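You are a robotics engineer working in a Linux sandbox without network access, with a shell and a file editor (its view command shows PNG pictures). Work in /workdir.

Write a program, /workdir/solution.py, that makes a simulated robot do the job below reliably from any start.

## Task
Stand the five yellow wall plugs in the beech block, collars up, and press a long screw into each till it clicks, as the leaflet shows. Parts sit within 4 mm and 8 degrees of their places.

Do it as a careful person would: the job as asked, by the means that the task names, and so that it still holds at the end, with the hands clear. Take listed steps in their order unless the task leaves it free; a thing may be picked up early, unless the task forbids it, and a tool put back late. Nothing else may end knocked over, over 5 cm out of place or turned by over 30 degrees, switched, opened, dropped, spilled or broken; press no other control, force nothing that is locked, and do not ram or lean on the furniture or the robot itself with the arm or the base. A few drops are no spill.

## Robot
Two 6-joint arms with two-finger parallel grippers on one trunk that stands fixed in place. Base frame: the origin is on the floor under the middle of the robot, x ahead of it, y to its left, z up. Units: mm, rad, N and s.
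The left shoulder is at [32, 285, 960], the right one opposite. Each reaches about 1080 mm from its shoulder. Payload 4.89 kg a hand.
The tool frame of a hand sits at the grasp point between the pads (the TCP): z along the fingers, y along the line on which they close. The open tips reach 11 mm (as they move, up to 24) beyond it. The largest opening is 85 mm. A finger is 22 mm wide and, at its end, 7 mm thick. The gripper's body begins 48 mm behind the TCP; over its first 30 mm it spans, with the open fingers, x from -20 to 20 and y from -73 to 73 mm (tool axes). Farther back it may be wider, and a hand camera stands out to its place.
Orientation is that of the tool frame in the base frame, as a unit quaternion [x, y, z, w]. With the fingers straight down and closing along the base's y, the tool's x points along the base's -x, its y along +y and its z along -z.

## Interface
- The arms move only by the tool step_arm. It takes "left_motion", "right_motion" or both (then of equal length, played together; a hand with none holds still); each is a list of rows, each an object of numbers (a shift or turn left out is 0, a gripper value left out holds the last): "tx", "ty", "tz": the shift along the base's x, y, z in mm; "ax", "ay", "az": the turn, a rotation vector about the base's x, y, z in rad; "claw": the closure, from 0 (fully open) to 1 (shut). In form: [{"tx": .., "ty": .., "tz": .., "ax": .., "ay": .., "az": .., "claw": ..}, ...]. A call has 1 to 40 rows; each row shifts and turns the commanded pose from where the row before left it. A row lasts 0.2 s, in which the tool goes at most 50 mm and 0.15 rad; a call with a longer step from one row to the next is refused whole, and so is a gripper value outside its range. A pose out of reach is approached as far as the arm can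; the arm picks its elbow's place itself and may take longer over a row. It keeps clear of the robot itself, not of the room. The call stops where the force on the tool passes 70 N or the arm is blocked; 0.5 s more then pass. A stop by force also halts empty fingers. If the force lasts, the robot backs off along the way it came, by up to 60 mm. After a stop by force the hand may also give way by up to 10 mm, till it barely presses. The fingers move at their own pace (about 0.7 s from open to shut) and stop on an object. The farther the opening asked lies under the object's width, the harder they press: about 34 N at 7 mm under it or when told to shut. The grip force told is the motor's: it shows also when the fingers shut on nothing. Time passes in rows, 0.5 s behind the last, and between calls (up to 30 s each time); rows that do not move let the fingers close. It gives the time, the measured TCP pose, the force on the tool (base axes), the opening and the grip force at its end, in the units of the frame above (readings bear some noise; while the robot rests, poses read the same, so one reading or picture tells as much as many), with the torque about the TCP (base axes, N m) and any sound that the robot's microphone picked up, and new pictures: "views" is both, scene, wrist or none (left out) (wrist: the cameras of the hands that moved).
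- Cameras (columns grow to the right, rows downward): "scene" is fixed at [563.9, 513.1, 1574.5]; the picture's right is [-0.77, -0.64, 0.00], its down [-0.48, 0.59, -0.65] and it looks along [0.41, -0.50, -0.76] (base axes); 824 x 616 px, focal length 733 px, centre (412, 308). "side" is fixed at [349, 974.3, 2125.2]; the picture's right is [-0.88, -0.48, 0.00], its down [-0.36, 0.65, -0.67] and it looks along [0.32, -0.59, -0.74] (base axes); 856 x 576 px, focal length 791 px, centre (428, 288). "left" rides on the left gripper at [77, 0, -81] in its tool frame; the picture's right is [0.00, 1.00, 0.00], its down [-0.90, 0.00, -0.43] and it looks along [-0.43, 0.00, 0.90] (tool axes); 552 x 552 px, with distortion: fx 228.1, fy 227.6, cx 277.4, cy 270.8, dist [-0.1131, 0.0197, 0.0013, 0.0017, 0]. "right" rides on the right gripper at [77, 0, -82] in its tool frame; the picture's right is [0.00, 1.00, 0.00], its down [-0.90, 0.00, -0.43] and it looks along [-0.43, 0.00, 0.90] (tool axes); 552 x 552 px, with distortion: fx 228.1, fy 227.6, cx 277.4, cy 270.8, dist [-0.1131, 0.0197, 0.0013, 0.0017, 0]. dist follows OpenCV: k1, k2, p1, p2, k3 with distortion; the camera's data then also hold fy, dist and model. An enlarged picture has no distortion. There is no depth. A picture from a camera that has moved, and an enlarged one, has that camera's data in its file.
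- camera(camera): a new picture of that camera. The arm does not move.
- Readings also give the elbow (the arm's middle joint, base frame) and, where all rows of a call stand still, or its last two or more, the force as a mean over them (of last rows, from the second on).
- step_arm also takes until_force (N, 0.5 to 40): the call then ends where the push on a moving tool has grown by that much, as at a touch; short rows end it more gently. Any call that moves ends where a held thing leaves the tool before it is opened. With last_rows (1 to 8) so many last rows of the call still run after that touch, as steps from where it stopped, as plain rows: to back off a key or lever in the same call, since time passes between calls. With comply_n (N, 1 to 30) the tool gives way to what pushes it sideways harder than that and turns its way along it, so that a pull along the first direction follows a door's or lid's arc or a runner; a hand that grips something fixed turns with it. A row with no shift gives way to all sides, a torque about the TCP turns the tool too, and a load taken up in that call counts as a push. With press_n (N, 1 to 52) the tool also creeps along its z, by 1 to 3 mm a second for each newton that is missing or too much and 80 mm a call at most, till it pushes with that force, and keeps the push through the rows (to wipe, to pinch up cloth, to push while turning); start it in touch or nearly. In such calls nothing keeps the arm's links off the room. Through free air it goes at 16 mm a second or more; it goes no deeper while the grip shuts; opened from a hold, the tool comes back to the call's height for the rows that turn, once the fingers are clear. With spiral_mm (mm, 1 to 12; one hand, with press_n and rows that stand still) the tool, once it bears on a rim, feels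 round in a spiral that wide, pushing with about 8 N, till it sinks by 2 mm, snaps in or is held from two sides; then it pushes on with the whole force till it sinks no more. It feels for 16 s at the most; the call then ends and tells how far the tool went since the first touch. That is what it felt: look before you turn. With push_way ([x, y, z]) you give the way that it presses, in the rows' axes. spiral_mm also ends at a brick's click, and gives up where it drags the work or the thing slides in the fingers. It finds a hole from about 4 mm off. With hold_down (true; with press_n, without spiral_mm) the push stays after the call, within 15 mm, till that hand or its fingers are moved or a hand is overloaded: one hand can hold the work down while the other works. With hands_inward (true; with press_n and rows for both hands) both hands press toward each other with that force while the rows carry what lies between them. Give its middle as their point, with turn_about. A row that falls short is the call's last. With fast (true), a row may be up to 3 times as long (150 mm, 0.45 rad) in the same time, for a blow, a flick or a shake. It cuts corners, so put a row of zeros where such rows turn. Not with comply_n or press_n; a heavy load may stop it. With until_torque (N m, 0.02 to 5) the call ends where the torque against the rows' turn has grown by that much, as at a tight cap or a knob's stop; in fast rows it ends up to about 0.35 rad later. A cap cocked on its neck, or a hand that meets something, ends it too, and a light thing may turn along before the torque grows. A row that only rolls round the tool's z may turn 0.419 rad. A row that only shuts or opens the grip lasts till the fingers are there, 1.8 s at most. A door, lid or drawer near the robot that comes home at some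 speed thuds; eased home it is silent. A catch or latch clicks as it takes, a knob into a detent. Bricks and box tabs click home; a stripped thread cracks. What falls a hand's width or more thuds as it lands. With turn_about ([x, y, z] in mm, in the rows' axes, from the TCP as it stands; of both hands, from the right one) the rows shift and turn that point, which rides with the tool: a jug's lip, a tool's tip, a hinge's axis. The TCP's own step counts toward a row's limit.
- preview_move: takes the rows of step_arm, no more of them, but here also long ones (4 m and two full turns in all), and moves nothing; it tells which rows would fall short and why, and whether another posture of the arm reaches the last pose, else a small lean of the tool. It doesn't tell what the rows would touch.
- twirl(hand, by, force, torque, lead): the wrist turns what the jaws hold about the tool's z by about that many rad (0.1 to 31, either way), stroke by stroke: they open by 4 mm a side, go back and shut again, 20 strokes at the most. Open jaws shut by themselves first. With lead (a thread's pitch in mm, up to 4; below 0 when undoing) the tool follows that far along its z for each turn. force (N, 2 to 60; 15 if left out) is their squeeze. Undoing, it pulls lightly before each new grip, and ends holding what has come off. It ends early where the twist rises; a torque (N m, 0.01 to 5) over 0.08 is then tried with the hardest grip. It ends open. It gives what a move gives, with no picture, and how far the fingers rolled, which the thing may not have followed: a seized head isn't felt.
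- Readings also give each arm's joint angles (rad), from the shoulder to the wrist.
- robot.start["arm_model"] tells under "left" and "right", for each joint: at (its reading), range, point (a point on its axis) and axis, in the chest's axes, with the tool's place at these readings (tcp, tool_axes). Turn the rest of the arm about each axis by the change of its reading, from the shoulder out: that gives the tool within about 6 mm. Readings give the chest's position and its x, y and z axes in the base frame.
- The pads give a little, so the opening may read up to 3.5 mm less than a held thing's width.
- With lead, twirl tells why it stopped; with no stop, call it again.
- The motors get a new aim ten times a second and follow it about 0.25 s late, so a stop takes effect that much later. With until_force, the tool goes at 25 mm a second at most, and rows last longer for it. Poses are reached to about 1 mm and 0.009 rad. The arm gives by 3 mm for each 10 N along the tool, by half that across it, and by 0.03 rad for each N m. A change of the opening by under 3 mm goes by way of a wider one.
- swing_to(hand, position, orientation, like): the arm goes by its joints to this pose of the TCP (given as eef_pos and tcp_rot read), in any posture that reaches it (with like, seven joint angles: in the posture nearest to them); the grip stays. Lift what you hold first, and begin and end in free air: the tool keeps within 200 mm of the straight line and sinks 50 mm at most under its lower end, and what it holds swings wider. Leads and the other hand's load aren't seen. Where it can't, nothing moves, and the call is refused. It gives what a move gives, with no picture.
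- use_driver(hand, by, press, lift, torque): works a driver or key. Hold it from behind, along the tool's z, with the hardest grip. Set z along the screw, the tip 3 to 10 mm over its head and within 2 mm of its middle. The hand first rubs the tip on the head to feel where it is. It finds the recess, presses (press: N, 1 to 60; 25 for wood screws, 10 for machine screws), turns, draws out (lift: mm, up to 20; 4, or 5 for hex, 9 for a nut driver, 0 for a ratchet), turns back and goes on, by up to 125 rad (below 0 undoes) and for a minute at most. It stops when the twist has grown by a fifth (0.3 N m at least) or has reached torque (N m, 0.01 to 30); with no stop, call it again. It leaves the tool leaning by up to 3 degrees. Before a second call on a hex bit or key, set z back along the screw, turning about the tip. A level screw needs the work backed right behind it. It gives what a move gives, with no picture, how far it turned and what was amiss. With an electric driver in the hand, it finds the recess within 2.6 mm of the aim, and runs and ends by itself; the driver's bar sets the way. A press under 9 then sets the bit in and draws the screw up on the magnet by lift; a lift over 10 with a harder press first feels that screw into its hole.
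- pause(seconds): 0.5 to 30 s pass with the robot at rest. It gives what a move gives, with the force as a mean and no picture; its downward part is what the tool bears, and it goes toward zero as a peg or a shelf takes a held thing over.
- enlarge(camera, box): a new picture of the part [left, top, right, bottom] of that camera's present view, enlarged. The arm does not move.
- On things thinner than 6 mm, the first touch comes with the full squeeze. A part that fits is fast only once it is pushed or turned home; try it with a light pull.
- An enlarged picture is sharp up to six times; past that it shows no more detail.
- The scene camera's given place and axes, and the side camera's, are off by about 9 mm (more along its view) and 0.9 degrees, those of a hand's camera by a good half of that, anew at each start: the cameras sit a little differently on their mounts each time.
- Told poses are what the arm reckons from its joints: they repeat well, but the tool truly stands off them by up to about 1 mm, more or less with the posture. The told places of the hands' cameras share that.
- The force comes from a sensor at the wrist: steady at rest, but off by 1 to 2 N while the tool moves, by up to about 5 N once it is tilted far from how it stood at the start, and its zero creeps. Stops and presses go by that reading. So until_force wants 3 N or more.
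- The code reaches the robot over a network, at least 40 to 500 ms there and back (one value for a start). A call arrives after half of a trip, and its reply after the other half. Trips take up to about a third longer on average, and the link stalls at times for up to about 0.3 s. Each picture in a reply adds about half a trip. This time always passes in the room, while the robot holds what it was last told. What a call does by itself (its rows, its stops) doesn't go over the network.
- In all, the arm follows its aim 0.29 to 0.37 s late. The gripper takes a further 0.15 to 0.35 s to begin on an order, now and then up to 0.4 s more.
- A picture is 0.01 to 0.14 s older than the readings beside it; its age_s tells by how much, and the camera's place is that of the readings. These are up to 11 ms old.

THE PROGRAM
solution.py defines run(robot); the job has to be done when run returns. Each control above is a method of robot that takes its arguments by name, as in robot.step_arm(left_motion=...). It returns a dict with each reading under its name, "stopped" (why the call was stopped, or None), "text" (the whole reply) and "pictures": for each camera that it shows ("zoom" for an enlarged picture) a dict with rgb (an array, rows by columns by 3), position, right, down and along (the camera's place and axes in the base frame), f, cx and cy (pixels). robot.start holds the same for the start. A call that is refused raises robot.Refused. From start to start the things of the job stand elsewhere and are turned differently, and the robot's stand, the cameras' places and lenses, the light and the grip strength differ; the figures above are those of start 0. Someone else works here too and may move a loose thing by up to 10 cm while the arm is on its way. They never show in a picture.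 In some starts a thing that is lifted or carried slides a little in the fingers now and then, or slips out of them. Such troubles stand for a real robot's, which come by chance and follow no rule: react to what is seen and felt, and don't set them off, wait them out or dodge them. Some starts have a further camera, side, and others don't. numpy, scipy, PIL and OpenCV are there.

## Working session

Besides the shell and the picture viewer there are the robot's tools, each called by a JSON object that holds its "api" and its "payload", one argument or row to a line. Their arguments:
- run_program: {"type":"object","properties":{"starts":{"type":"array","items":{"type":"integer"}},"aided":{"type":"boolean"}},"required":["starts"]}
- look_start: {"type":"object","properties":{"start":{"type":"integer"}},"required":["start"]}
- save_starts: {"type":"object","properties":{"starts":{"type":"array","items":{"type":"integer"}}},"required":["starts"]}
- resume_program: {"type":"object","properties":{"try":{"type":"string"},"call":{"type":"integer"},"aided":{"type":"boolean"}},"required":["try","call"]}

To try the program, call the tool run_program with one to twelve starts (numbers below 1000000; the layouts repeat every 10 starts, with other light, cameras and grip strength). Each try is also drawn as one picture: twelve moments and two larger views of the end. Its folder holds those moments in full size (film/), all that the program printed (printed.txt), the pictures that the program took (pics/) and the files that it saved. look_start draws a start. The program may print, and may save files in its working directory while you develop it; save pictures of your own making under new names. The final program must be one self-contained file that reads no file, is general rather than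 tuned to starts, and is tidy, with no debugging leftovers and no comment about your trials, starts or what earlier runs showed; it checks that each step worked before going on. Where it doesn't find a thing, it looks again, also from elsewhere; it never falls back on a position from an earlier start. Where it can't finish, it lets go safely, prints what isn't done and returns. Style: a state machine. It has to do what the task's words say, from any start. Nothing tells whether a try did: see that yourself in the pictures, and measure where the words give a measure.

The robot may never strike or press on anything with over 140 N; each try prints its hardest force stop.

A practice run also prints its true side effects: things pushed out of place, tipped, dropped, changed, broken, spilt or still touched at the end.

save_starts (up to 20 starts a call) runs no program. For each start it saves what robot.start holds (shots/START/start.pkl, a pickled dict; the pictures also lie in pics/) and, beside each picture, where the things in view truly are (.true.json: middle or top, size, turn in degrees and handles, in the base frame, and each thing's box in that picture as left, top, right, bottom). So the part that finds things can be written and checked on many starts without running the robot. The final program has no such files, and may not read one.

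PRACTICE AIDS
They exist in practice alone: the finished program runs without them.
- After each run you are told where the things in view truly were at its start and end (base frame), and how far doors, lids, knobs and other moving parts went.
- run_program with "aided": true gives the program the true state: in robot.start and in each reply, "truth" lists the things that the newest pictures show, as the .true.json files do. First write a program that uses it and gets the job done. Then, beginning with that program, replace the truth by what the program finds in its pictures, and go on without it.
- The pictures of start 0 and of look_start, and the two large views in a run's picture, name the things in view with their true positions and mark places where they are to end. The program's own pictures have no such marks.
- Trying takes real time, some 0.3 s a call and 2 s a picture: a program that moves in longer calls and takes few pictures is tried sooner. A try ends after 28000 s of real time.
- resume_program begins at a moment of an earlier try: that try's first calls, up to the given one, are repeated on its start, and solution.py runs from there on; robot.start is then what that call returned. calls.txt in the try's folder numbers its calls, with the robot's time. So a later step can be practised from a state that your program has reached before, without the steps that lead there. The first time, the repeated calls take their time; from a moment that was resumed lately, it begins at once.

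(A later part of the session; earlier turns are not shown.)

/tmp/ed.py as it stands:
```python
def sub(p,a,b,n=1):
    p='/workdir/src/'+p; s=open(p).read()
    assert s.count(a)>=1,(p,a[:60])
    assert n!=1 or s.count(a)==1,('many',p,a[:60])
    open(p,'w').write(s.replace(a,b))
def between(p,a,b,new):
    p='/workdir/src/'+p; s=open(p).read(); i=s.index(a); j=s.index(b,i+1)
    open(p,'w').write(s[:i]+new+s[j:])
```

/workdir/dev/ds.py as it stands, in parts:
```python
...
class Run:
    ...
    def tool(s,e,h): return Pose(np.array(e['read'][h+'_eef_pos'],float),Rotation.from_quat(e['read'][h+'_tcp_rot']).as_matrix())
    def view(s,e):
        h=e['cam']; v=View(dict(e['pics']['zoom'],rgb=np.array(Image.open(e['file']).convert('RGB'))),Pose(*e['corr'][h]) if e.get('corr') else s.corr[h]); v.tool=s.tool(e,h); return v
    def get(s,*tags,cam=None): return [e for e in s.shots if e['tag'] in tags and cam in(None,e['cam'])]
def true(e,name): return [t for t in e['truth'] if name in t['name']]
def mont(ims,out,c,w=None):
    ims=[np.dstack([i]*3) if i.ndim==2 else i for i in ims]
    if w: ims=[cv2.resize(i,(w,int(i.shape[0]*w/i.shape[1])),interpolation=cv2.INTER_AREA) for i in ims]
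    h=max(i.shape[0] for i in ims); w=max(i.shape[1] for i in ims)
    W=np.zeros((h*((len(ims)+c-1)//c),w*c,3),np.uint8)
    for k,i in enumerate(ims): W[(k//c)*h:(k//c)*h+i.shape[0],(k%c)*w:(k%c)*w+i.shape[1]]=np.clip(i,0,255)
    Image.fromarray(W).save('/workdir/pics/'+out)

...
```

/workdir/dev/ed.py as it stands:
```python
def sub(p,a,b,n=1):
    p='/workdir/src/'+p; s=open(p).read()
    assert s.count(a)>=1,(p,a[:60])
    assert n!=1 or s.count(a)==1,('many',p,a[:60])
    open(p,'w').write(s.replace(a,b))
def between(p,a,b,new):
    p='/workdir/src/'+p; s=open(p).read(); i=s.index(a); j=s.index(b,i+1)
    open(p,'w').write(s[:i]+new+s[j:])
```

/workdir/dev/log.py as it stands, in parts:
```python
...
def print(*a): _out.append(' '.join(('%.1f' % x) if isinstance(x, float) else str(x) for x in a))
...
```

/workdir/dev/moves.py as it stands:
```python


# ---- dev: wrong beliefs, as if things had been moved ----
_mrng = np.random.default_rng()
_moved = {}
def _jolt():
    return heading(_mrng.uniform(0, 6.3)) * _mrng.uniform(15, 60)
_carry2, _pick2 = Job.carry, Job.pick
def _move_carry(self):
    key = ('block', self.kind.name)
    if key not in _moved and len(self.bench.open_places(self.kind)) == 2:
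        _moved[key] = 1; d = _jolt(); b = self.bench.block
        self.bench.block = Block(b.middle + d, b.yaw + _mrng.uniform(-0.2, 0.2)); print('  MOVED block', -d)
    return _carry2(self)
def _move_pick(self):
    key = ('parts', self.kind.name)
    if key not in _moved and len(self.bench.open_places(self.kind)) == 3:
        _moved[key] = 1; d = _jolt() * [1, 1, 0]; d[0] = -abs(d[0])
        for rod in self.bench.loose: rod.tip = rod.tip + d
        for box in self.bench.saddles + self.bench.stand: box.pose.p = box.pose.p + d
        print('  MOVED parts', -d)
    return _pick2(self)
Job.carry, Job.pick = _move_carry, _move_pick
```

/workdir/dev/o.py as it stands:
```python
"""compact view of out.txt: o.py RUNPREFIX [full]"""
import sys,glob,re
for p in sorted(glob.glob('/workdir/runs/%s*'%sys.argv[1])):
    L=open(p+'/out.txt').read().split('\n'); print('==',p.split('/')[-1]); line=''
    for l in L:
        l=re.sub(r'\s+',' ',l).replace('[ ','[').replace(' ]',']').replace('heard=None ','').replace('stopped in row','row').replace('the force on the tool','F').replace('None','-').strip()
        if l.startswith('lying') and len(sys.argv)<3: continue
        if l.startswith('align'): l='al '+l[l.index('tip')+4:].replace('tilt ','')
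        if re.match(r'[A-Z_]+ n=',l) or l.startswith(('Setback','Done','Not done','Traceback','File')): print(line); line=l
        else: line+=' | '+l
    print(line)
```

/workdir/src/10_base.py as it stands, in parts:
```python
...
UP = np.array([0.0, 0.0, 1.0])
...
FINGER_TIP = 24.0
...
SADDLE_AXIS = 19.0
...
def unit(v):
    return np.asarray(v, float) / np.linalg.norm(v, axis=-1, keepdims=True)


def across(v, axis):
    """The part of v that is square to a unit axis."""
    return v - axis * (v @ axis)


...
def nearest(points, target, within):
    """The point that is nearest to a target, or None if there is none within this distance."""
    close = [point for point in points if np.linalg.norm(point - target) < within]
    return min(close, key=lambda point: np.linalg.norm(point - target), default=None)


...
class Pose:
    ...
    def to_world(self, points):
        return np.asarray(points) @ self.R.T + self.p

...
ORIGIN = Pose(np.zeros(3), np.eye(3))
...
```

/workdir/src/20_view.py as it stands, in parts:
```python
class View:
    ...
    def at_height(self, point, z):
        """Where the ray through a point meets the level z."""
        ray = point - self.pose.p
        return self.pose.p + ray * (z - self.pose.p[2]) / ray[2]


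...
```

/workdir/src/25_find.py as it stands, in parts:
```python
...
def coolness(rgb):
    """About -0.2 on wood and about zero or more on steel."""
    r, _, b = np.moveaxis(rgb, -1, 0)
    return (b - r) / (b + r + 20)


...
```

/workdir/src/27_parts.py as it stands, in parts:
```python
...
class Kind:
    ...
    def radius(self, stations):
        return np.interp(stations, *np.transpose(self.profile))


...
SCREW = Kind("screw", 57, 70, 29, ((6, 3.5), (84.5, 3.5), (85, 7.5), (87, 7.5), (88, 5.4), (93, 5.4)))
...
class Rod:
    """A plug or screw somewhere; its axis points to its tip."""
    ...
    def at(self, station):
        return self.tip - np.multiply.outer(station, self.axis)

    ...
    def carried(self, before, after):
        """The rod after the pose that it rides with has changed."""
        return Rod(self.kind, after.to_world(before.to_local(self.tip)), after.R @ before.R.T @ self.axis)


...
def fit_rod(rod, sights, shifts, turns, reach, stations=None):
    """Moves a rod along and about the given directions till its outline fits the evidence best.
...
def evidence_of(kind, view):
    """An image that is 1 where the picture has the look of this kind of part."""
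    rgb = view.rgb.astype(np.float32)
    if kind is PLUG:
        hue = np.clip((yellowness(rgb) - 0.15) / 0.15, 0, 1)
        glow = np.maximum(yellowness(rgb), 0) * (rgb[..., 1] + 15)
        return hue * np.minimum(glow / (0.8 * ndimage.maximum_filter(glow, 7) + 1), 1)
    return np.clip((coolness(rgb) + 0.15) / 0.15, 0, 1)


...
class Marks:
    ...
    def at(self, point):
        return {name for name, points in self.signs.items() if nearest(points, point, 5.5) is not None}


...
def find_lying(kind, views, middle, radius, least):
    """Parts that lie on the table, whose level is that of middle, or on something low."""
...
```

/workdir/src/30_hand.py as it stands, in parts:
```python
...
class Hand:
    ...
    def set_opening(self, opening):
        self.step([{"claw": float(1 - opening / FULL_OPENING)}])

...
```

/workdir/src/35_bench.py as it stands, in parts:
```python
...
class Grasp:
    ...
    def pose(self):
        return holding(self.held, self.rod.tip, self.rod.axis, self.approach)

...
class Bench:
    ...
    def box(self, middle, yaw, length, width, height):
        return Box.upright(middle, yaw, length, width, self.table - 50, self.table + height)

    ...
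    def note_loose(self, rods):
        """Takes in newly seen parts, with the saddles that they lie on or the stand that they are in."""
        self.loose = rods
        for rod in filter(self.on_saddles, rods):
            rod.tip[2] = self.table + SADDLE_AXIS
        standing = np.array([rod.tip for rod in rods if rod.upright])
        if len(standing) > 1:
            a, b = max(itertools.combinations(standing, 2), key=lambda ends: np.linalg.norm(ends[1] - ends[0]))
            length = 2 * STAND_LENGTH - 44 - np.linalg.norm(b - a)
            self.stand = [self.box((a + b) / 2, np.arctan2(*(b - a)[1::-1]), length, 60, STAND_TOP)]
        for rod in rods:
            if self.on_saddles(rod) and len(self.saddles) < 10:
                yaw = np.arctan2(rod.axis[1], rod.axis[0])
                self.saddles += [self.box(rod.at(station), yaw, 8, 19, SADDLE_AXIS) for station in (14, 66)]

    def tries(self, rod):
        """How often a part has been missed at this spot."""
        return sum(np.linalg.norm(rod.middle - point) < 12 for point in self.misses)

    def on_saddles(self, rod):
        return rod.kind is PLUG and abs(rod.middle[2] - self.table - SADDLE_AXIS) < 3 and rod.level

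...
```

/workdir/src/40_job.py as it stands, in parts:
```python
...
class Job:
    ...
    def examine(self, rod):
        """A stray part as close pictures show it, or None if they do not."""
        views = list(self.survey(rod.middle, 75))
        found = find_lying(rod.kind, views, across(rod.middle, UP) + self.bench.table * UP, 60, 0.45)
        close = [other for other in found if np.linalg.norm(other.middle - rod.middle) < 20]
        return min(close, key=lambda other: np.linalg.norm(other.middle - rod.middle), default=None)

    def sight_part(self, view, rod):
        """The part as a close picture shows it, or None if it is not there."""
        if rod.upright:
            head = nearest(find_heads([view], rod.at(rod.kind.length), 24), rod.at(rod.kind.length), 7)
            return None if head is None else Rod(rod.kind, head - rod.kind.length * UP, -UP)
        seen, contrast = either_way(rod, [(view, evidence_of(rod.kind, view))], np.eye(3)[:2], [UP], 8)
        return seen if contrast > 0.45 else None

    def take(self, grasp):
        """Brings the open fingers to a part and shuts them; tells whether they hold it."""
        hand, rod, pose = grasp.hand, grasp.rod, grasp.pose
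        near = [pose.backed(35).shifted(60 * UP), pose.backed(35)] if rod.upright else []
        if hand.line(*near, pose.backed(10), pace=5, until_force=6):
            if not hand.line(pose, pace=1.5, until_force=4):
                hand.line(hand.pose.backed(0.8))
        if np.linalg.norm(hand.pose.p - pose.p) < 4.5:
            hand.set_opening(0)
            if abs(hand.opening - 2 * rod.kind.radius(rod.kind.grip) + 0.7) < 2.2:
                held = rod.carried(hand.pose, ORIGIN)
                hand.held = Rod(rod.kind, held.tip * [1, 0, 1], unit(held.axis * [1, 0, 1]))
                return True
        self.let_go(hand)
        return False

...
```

```bash
cd /workdir && cat > dev/s.sh <<'E'
#!/bin/sh
python /workdir/dev/o.py $1 | sed -E 's/\| al [^|]*//g; s/\| verify \[[^|]*//; s/\[[0-9]+\] heard=snap[^|]*\|//; s/ t=[0-9.]+//; s/\[0 10 0\]//g; s/\[0 0 -10\]/^/g; s/([0-9])\.[0-9]?/\1/g; s/stop=row [0-9]+ \([a-z ]*\): F changed/touch/; s/\| +sunk ([0-9]+) \[[^]]*\] False/sunk\1/; s/\| +sunk ([0-9]+) \[[^]]*\] True/CLICK\1/; s/\| block .*\] -?[0-9]+ //' | cut -c1-${2:-220} | grep -v '^RECOVER\|^FIND_BLOCK n=0\|^CALIB\|^$'
E
chmod +x dev/s.sh; dev/s.sh 013 | grep -v '^File'
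```

```text
== 013_start11
FIND_PARTS n=29 | parts [869 360 759] [907 360 759] [945 360 759] [984 361 759] [1021 361 759]
PICK n=35 | DROP at 29 35 [908 179 869] [-0 0 -1]
Setback: forced drop
INSPECT n=45 [-, -, -, -, -]
FIND_PARTS n=52 | parts [906 360 759] [944 360 759] [982 361 759] [1020 361 759]
PICK n=64 sunk25 
PICK n=82 | DROP at 13 34 [957 280 796] [-0 0 -0]
Setback: forced drop
INSPECT n=92 [-, -, -, -, 'p']
FIND_PARTS n=99 | parts [981 361 759] [988 292 754][-5 8 -2] [1020 361 759]
PICK n=117 sunk25 
PICK n=135 | MOVED parts [42 34 -0]
Setback: the plug is not where it was
FIND_PARTS n=138 | parts [989 293 754][-5 8 -2] [1018 361 759]
PICK n=157 sunk25 
PICK n=175 | [179] touch
Setback: the fingers did not get the plug
FIND_PARTS n=181 | parts [989 291 753][-5 8 -2]
PICK n=199 | [203] touch
Setback: the fingers did not get the plug
FIND_PARTS n=206 | parts [989 291 754][-5 8 -2]
PICK n=224 | [228] touch
Setback: the fingers did not get the plug
FIND_PARTS n=231
Setback: no plug is within reach | parts
INSPECT n=274 [-, -, 'p', 'p', 'p']
FIND_PARTS n=281 | parts [870 -253 792]^ [880 -213 792]^ [885 -174 792]^ [885 -135 792]^ [892 -98 792]^
PICK n=288 | MOVED parts [25 -25 -0]
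Setback: the screw is not where it was
FIND_PARTS n=291 | parts [870 -253 792]^ [880 -213 792]^ [885 -174 792]^ [885 -135 792]^ [892 -98 792]^
PICK n=298 | [306] heard=thud stop=row 21 (right hand): the held thing left the tool
Setback: the screw left the fingers
INSPECT n=306 [-, -, 'p', 'p', 'p']
FIND_PARTS n=313 | parts [880 -213 792]^ [885 -174 792]^ [885 -135 792]^ [892 -98 792]^
PICK n=320 CLICK27 
PICK n=339 | MOVED block [15 35 -0]
Setback: the mouth is not where it was
INSPECT n=347 [-, -, 'p', 'p', 's'] CLICK28 
PICK n=368 CLICK27 
INSPECT n=387 [-, -, 's', 's', 's']
FINISH n=394
Not done: 2 of the plugs and 2 of the screws are not in place. | 
== 013_start12
FIND_PARTS n=29 | parts [868 364 759][-1 10 0] [906 369 759][-1 10 0] [944 374 759][-1 10 0] [982 379 759][-1 10 0] [1019 384 759][-1 10 0]
PICK n=35 | DROP at 6 31 [887 337 790] [-0 1 -0]
Setback: forced drop
INSPECT n=45 [-, -, -, -, -]
FIND_PARTS n=52 | parts [888 338 750][-2 10 0] [906 370 759][-1 10 0] [944 375 759][-1 10 0] [982 380 759][-1 10 0] [1020 385 759][-1 10 0]
PICK n=64 sunk25 
PICK n=82 | DROP at 25 30 [922 153 870] [-0 0 -1]
Setback: forced drop
INSPECT n=92 ['p', -, -, -, -]
FIND_PARTS n=99 | parts [888 338 749][-2 10 0] [902 118 801][-3 9 2] [906 369 759][-1 10 0] [1019 384 759][-1 10 0]
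PICK n=117 sunk25 
PICK n=135 | MOVED parts [27 39 -0]
Setback: the plug is not where it was
FIND_PARTS n=138 | parts [888 338 749][-2 10 0] [902 118 802][-2 10 0] [906 370 759][-1 10 0]
PICK n=156 | [160] touch
LAY_DOWN n=163 | [166] touch
Setback: the plug needs a new grip
FIND_PARTS n=168 | parts [761 268 744][7 7 0] [888 338 748][-2 10 0] [905 370 759][-1 10 0]
PICK n=186 | [191] touch sunk25 
PICK n=206
LAY_DOWN n=213 | [216] touch
Setback: the plug needs a new grip
FIND_PARTS n=218 | parts [760 387 745][6 8 0] [888 338 749][-2 10 0]
PICK n=236 | [241] touch | MOVED block [34 -15 -0]
Setback: the mouth is not where it was
INSPECT n=246 ['p', 'p', 'p', -, -] sunk25 
PICK n=265 | [268] touch
Setback: the fingers did not get the plug
FIND_PARTS n=270 | parts [890 338 749][-2 10 0]
PICK n=283 | [287] touch
Setback: the fingers did not get the plug
FIND_PARTS n=290 | parts [889 338 749][-2 10 0]
PICK n=302 | [306] touch
LAY_DOWN n=309
Setback: the plug needs a new grip
FIND_PARTS n=314 | parts [760 330 744][7 8 0]
PICK n=326 | [331] touch sunk25 
INSPECT n=346 ['p', 'p', 'p', 'p', 'p']
FIND_PARTS n=353 | parts [876 -243 793]^ [887 -204 793]^ [894 -165 793]^ [897 -126 793]^ [905 -89 793]^
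PICK n=360 | DROP at 7 24 [914 -170 909] [0 -0 -1]
Setback: forced drop
INSPECT n=370 ['p', 'p', 'p', 'p', 'p']
FIND_PARTS n=377 | parts [887 -204 793]^ [889 -165 793]^ [897 -126 793]^ [905 -89 793]^
PICK n=384 CLICK28 
PICK n=403 CLICK28 
PICK n=422 | MOVED parts [36 -29 -0]
Setback: the screw is not where it was
FIND_PARTS n=425 | parts [893 -123 793]^ [901 -85 793]^
PICK n=432 CLICK30 
PICK n=451 | MOVED block [-3 -27 -0]
Setback: the mouth is not where it was
INSPECT n=460 ['s', 's', 's', 'p', 'p'] CLICK30 
FIND_PARTS n=481
Traceback (most recent call last):
== 013_start14
FIND_PARTS n=29 | parts [868 308 758] [906 308 758] [944 308 758] [982 307 758] [1020 307 758]
PICK n=35 | DROP at 20 30 [986 84 825] [-0 0 -0]
Setback: forced drop
INSPECT n=45 [-, -, -, -, -]
FIND_PARTS n=52 | parts [906 308 758] [944 308 758] [982 307 758] [1021 307 758] [1032 69 744][-8 6 0]
PICK n=64 sunk25 
PICK n=82 | DROP at 23 34 [964 106 845] [-0 0 -0]
Setback: forced drop
INSPECT n=92 [-, -, -, -, 'p']
FIND_PARTS n=99 | parts [982 308 758] [1016 105 744][-10 1 0] [1020 307 758] [1031 70 745][-8 6 0]
PICK n=123 sunk25 
PICK n=141 | MOVED parts [26 -3 -0]
Setback: the plug is not where it was
FIND_PARTS n=144 | parts [1016 104 744][-10 1 0] [1020 307 758] [1032 70 745][-8 6 0]
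PICK n=163 sunk25 
PICK n=181 | [186] touch
LAY_DOWN n=189 | [192] touch
Setback: the plug needs a new grip
FIND_PARTS n=194 | parts [757 236 744][7 7 0] [1016 105 744][-10 1 0]
PICK n=212 | [217] touch | MOVED block [-16 -1 -0]
Setback: the mouth is not where it was
INSPECT n=223 [-, -, 'p', 'p', 'p'] sunk25 
PICK n=242 | [247] touch
LAY_DOWN n=250
Setback: the plug needs a new grip
FIND_PARTS n=255 | parts [759 357 744][6 8 0]
PICK n=267 | [272] touch sunk25 
INSPECT n=287 ['p', 'p', 'p', 'p', 'p']
FIND_PARTS n=294 | parts [886 -290 791]^ [880 -250 791]^ [870 -212 791]^ [857 -176 791]^ [849 -138 791]^
PICK n=301 | DROP at 4 21 [907 -263 849] [-0 0 -1]
Setback: forced drop
INSPECT n=311 ['p', 'p', 'p', 'p', 'p']
FIND_PARTS n=318 | parts [878 -252 791]^ [869 -213 791]^ [857 -176 791]^ [849 -139 791]^
PICK n=325 CLICK31 
PICK n=344 CLICK30 
PICK n=362 | MOVED parts [30 20 -0]
Setback: the screw is not where it was
FIND_PARTS n=365 | parts [857 -175 791]^ [849 -138 791]^
PICK n=372 CLICK31 
PICK n=391 | MOVED block [-5 24 -0]
Setback: the mouth is not where it was
INSPECT n=400 ['p', 'p', 's', 's', 's'] CLICK37 
FIND_PARTS n=421 | parts [960 -247 744][-10 0 0]
PICK n=434
Setback: the screw is not where it was
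FIND_PARTS n=436
Setback: no screw is within reach | parts
INSPECT n=467 ['p', 's', 's', 's', 's']
FINISH n=473
Not done: 0 of the plugs and 1 of the screws are not in place. | 
```

```bash
cd /workdir && cat > /tmp/a.py <<'E'
exec(open('dev/ds.py').read())
ims=[]
r=Run('runs/013_start11')
for e in [e for e in r.shots if 58<e['n']<=64]: ims.append(r.view(e).rgb)
for n in (175,199,224):
    for e in r.log[n:n+9]:
        if e['tag']!='pick': break
        if 'zoom' in e['pics']:
            ims.append(r.view(e).rgb); print([(t['centre'],t['yaw'],t['tilt']) for t in true(e,'yellow') if t['centre'][2]<757])
        elif 'left_motion' in e['kw']:
            T=r.tool(e,'left'); print(e['n'],T.to_world(FINGER_TIP*UP),T.R[:,2],e['read']['left_grip_width'],(e['stopped'] or '')[:20])
for e in r.log[303:306]: print(e['n'],e['tag'],e['read']['right_eef_pos'],e['read']['right_grip_width'],e['read']['right_grasp_force'],e['stopped'],len(e['kw'].get('right_motion',[])))
r=Run('runs/013_start14')
for e in [e for e in r.shots if 428<e['n']<=436]: v=r.view(e); ims.append(v.rgb)
ims+=[evidence_of(SCREW,v)*255]
r=Run('runs/013_start12')
for n in (265,283,302):
    e=[e for e in r.shots if e['n']>n][0]
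ims.append(r.view(e).rgb)
mont(ims,'a.png',4,380)
E
python /tmp/a.py; awk '/FIND_PARTS n=52/,/PICK n=64/' runs/013_start11/out.txt | grep lying;  awk '/FIND_PARTS n=421/,/INSPECT/' runs/013_start14/out.txt | grep -E 'lying.* 0\.[3-9]|PICK|FIND'
```

```text
176 [934.65 365.02 830.18] [ 0.41 -0.5  -0.76] 19.7 
[([942.0, 164.0, 746.0], 37.0, 89), ([989.0, 293.0, 755.0], -8.0, 80)]
179 [969.95 320.18 764.7 ] [ 0.4  -0.5  -0.77] 19.9 stopped in row 21 (l
180 [969.68 320.37 764.64] [ 0.4  -0.51 -0.77] 19.9 
181 [954.37 338.2  789.46] [ 0.39 -0.5  -0.77] 19.7 
200 [979.54 306.2  855.41] [ 0.09 -0.13 -0.99] 18.7 
[([942.0, 164.0, 746.0], 37.0, 89), ([990.0, 291.0, 755.0], -8.0, 80)]
202 [990.12 291.46 756.77] [ 0.09 -0.15 -0.98] 18.7 
203 [990.44 290.12 751.12] [ 0.09 -0.14 -0.99] 18.7 stopped in row 7 (le
204 [990.44 290.12 751.22] [ 0.09 -0.14 -0.99] 18.7 
205 [990.44 290.22 751.32] [ 0.09 -0.14 -0.99] 19.9 
206 [987.84 294.72 785.92] [ 0.09 -0.14 -0.99] 19.9 
225 [984.18 286.35 858.2 ] [ 0.15 -0.1  -0.98] 19.2 
[([942.0, 164.0, 746.0], 37.0, 89), ([990.0, 291.0, 755.0], -8.0, 80)]
227 [999.49 276.18 760.3 ] [ 0.15 -0.1  -0.98] 19.2 
228 [1000.89  276.08  755.2 ] [ 0.15 -0.1  -0.98] 19.2 stopped in row 7 (le
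229 [1000.89  276.18  755.2 ] [ 0.15 -0.1  -0.98] 19.2 
230 [1000.89  276.18  755.2 ] [ 0.15 -0.1  -0.98] 19.2 
231 [995.24 280.17 789.99] [ 0.15 -0.1  -0.98] 19.2 
304 pick [859.2, -253.4, 817.2] 6.7 37.9 None 1
305 pick [858.3, -253.3, 859.8] 6.7 38.2 None 9
306 carry [906.0, 73.1, 948.0] 0.0 31.5 stopped in row 21 (right hand): the held thing left the tool; the commanded pose is now the measured one 26
  lying [906.2 360.7 757.8] [ -0. 100.   0.] 0.57
  lying [1020.8  361.3  757.7] [ -0. 100.   0.] 0.53
  lying [944.3 360.9 758. ] [ -0. 100.   0.] 0.53
  lying [982.9 361.1 757.3] [ -0. 100.   0.] 0.53
  lying [943.2 163.9 744.5] [-62.  78.   0.] 0.50
  lying [942.5 164.8 745.1] [-62.  78.   0.] 0.41
FIND_PARTS n=421 t=1102.9
  lying [ 961.5 -247.8  743.8] [-100.   -3.    0.] 0.46
  lying [ 960.5 -247.1  744.6] [-100.   -3.    0.] 0.46
PICK n=434 t=1142.8
FIND_PARTS n=436 t=1150.3
  lying [ 961.1 -247.8  744.2] [-100.   -4.    0.] 0.44
  lying [ 966.8 -246.9  744.8] [100.   1.   0.] 0.44
```

View /workdir/pics/a.png

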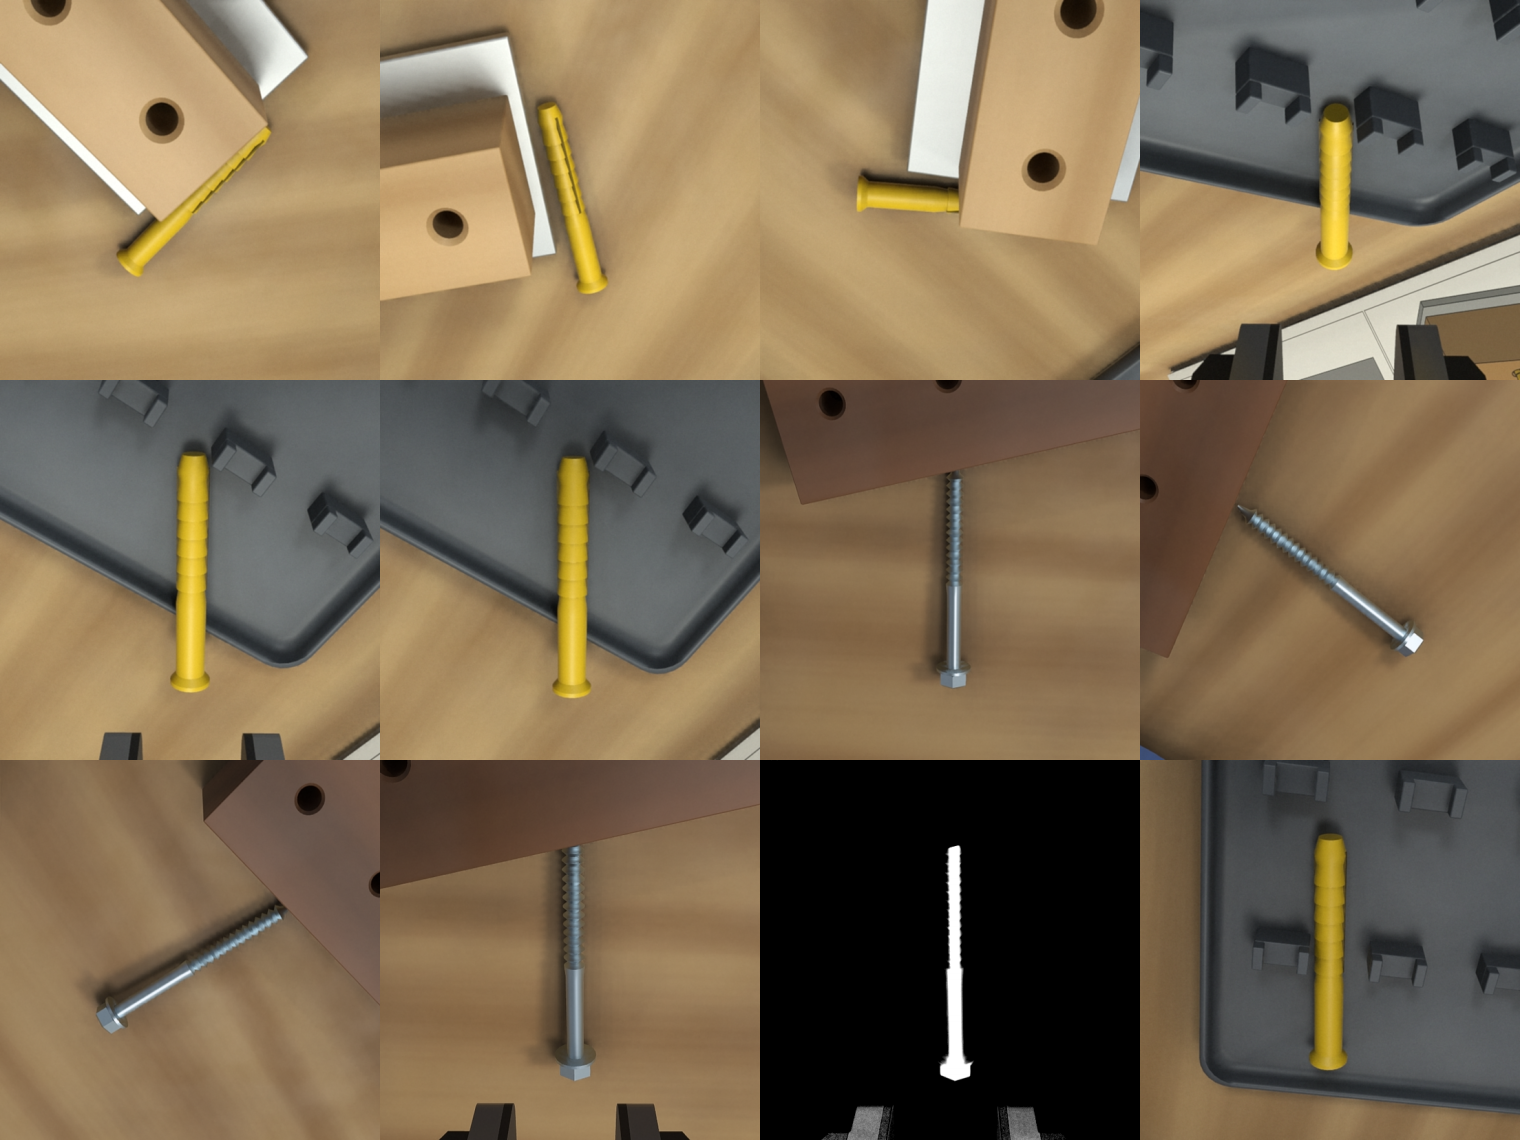

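```bash
cd /workdir
python - <<'E'
exec(open('/workdir/dev/ed.py').read())
sub('27_parts.py',"    return np.clip((coolness(rgb) + 0.15) / 0.15, 0, 1)\n","    cool = coolness(rgb)\n    return np.clip((cool - np.percentile(cool, 35) - 0.04) / 0.1, 0, 1)\n")
between('35_bench.py','''        for rod in rods:
            if self.on_saddles(rod) and len''','    def tries(','''        saddles = [self.box(rod.at(station), np.arctan2(rod.axis[1], rod.axis[0]), 8, 19, SADDLE_AXIS)
                   for rod in filter(self.on_saddles, rods) for station in (14, 66)]
        if any(nearest([known.pose.p for known in self.saddles], saddle.pose.p, 8) is None for saddle in saddles):
            self.saddles = saddles

''')
sub('40_job.py','''        if np.linalg.norm(hand.pose.p - pose.p) < 4.5:
            hand.set_opening(0)
            if abs(hand.opening - 2 * rod.kind.radius(rod.kind.grip) + 0.7) < 2.2:
                held = rod.carried(hand.pose, ORIGIN)
''','''        held = rod.carried(hand.pose, ORIGIN)
        if (FINGER_TIP * UP - held.tip) @ unit(across(UP, held.axis)) > -0.5:
            hand.set_opening(0)
            if abs(hand.opening - 2 * rod.kind.radius(rod.kind.grip) + 0.7) < 2.2:
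''')
sub('40_job.py',"* UP, 60, 0.45)","* UP, 60, 0.36)")
sub('40_job.py',"return seen if contrast > 0.45 else None","return seen if contrast > 0.38 else None")
E
cat > /tmp/a.py <<'E'
exec(open('dev/ds.py').read())
import builtins,time
L=[]
def print(*a): L.append(a)
P=builtins.print
for path,n0 in (('013_start14',421),('013_start12',481),('012_start7',334),('012_start3',344)):
    r=Run('runs/'+path); es=[e for e in r.get('find_parts') if e['n']>n0][:15]
    for i in range(0,len(es)-2,3):
        e=es[i]; vs=[r.view(x) for x in es[i:i+3]]
        table=e['block'][0][2]-58; v=vs[0]; close=v.focal[0]>800
        ray=v.pose.R@np.r_[(v.size/2-v.centre)/v.focal,1]; c=v.at_height(v.pose.p+ray,table+(6 if close else 40))
        spot=np.array([c[0],c[1],table]) if close else np.array([860,min((-230,40,310,560),key=lambda y:abs(y-c[1])),table])
        T=[t for x in es[i:i+3] for t in true(x,'frame screw')]; out=[]
        L.clear(); find_lying(SCREW,vs,spot,60 if close else 250,0.36)
        for _,m,ax,cn in L:
            t=min(T,key=lambda t:np.linalg.norm(m-t['centre'])) if T else None
            if t and np.linalg.norm(m-t['centre'])<12 and t['tilt']>60: out.append('T%s d%s %s'%(cn,m-t['centre'],ax))
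            elif float(cn)>0.3: out.append('F%s'%cn)
        P(path,e['n'],'close' if close else spot[1],' | '.join(out))
r=Run('runs/013_start14'); e=[e for e in r.shots if e['n']==436][0]; v=r.view(e); ax=unit([-1,-0.03,0]); rod=Rod(SCREW,np.array([960.5,-247,745])+46.5*ax,ax)
for g in (rod,Rod(SCREW,rod.at(93),-ax)): P(fit_rod(g,[(v,evidence_of(SCREW,v))],np.eye(3)[:2],[UP],8)[1])
E
timeout 500 python /tmp/a.py
```

```text
013_start14 424 -230.0 T0.62 d[ 1.72 -1.72 -2.14] [-100.   -3.    0.]
013_start14 430 close T0.57 d[ 0.58 -0.93 -1.53] [-100.   -3.    0.]
013_start14 438 -230.0 T0.61 d[ 1.72 -1.73 -1.62] [-100.   -3.    0.]
013_start14 444 close T0.57 d[ 0.24 -1.07 -1.33] [-100.   -3.    0.]
013_start14 451 40.0 F0.53
013_start12 484 -230.0 T0.55 d[ 0.68 -1.85 -3.37] [ 33.  89. -32.]
012_start7 337 -230.0 T0.45 d[ 3.07 -1.75 -1.4 ] [-94.  34.   0.]
012_start7 344 40.0 T0.49 d[ 1.28  0.47 -1.86] [-100.   -7.    0.] | T0.34 d[ 9.38 -3.64 -1.03] [ 94. -35.   0.] | F0.38
012_start7 363 -230.0 T0.46 d[ 3.   -1.64 -1.62] [-94.  34.   0.]
012_start7 370 40.0 T0.49 d[-0.43  0.01 -1.17] [85. 53.  0.] | T0.33 d[ 9.57 -3.71 -0.91] [ 94. -35.   0.] | F0.36 | T0.32 d[-3.54  1.2  -1.08] [-94.  35.   0.]
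012_start7 388 -230.0 T0.45 d[ 2.61 -1.94 -0.76] [-94.  34.   0.]
012_start3 347 -230.0 F0.39
012_start3 354 40.0 T0.60 d[ 2.01 -0.08 -1.73] [-72. -68. -13.]
012_start3 364 -230.0 F0.37
012_start3 371 40.0 T0.59 d[1.82 0.52 1.1 ] [-74. -67.   0.]
012_start3 390 -230.0 F0.38
0.56701136
0.5224147
```

```bash
cd /workdir; ls; wc -l src/*; cat dev/build.sh
```

```text
dev
pics
runs
shots
solution.py
src
start0
summ.py
  217 src/10_base.py
   55 src/20_view.py
  162 src/25_find.py
  232 src/27_parts.py
  184 src/30_hand.py
  200 src/35_bench.py
  442 src/40_job.py
 1492 total
#!/bin/sh
# build.sh dev [extra.py ...] | build.sh final
cd /workdir
if [ "$1" = dev ]; then shift; cat src/*.py "$@" dev/log.py > solution.py; else cat src/*.py | grep -v '# DEV$' > solution.py; fi
python -m py_compile solution.py && rm -rf __pycache__; wc -l solution.py
```

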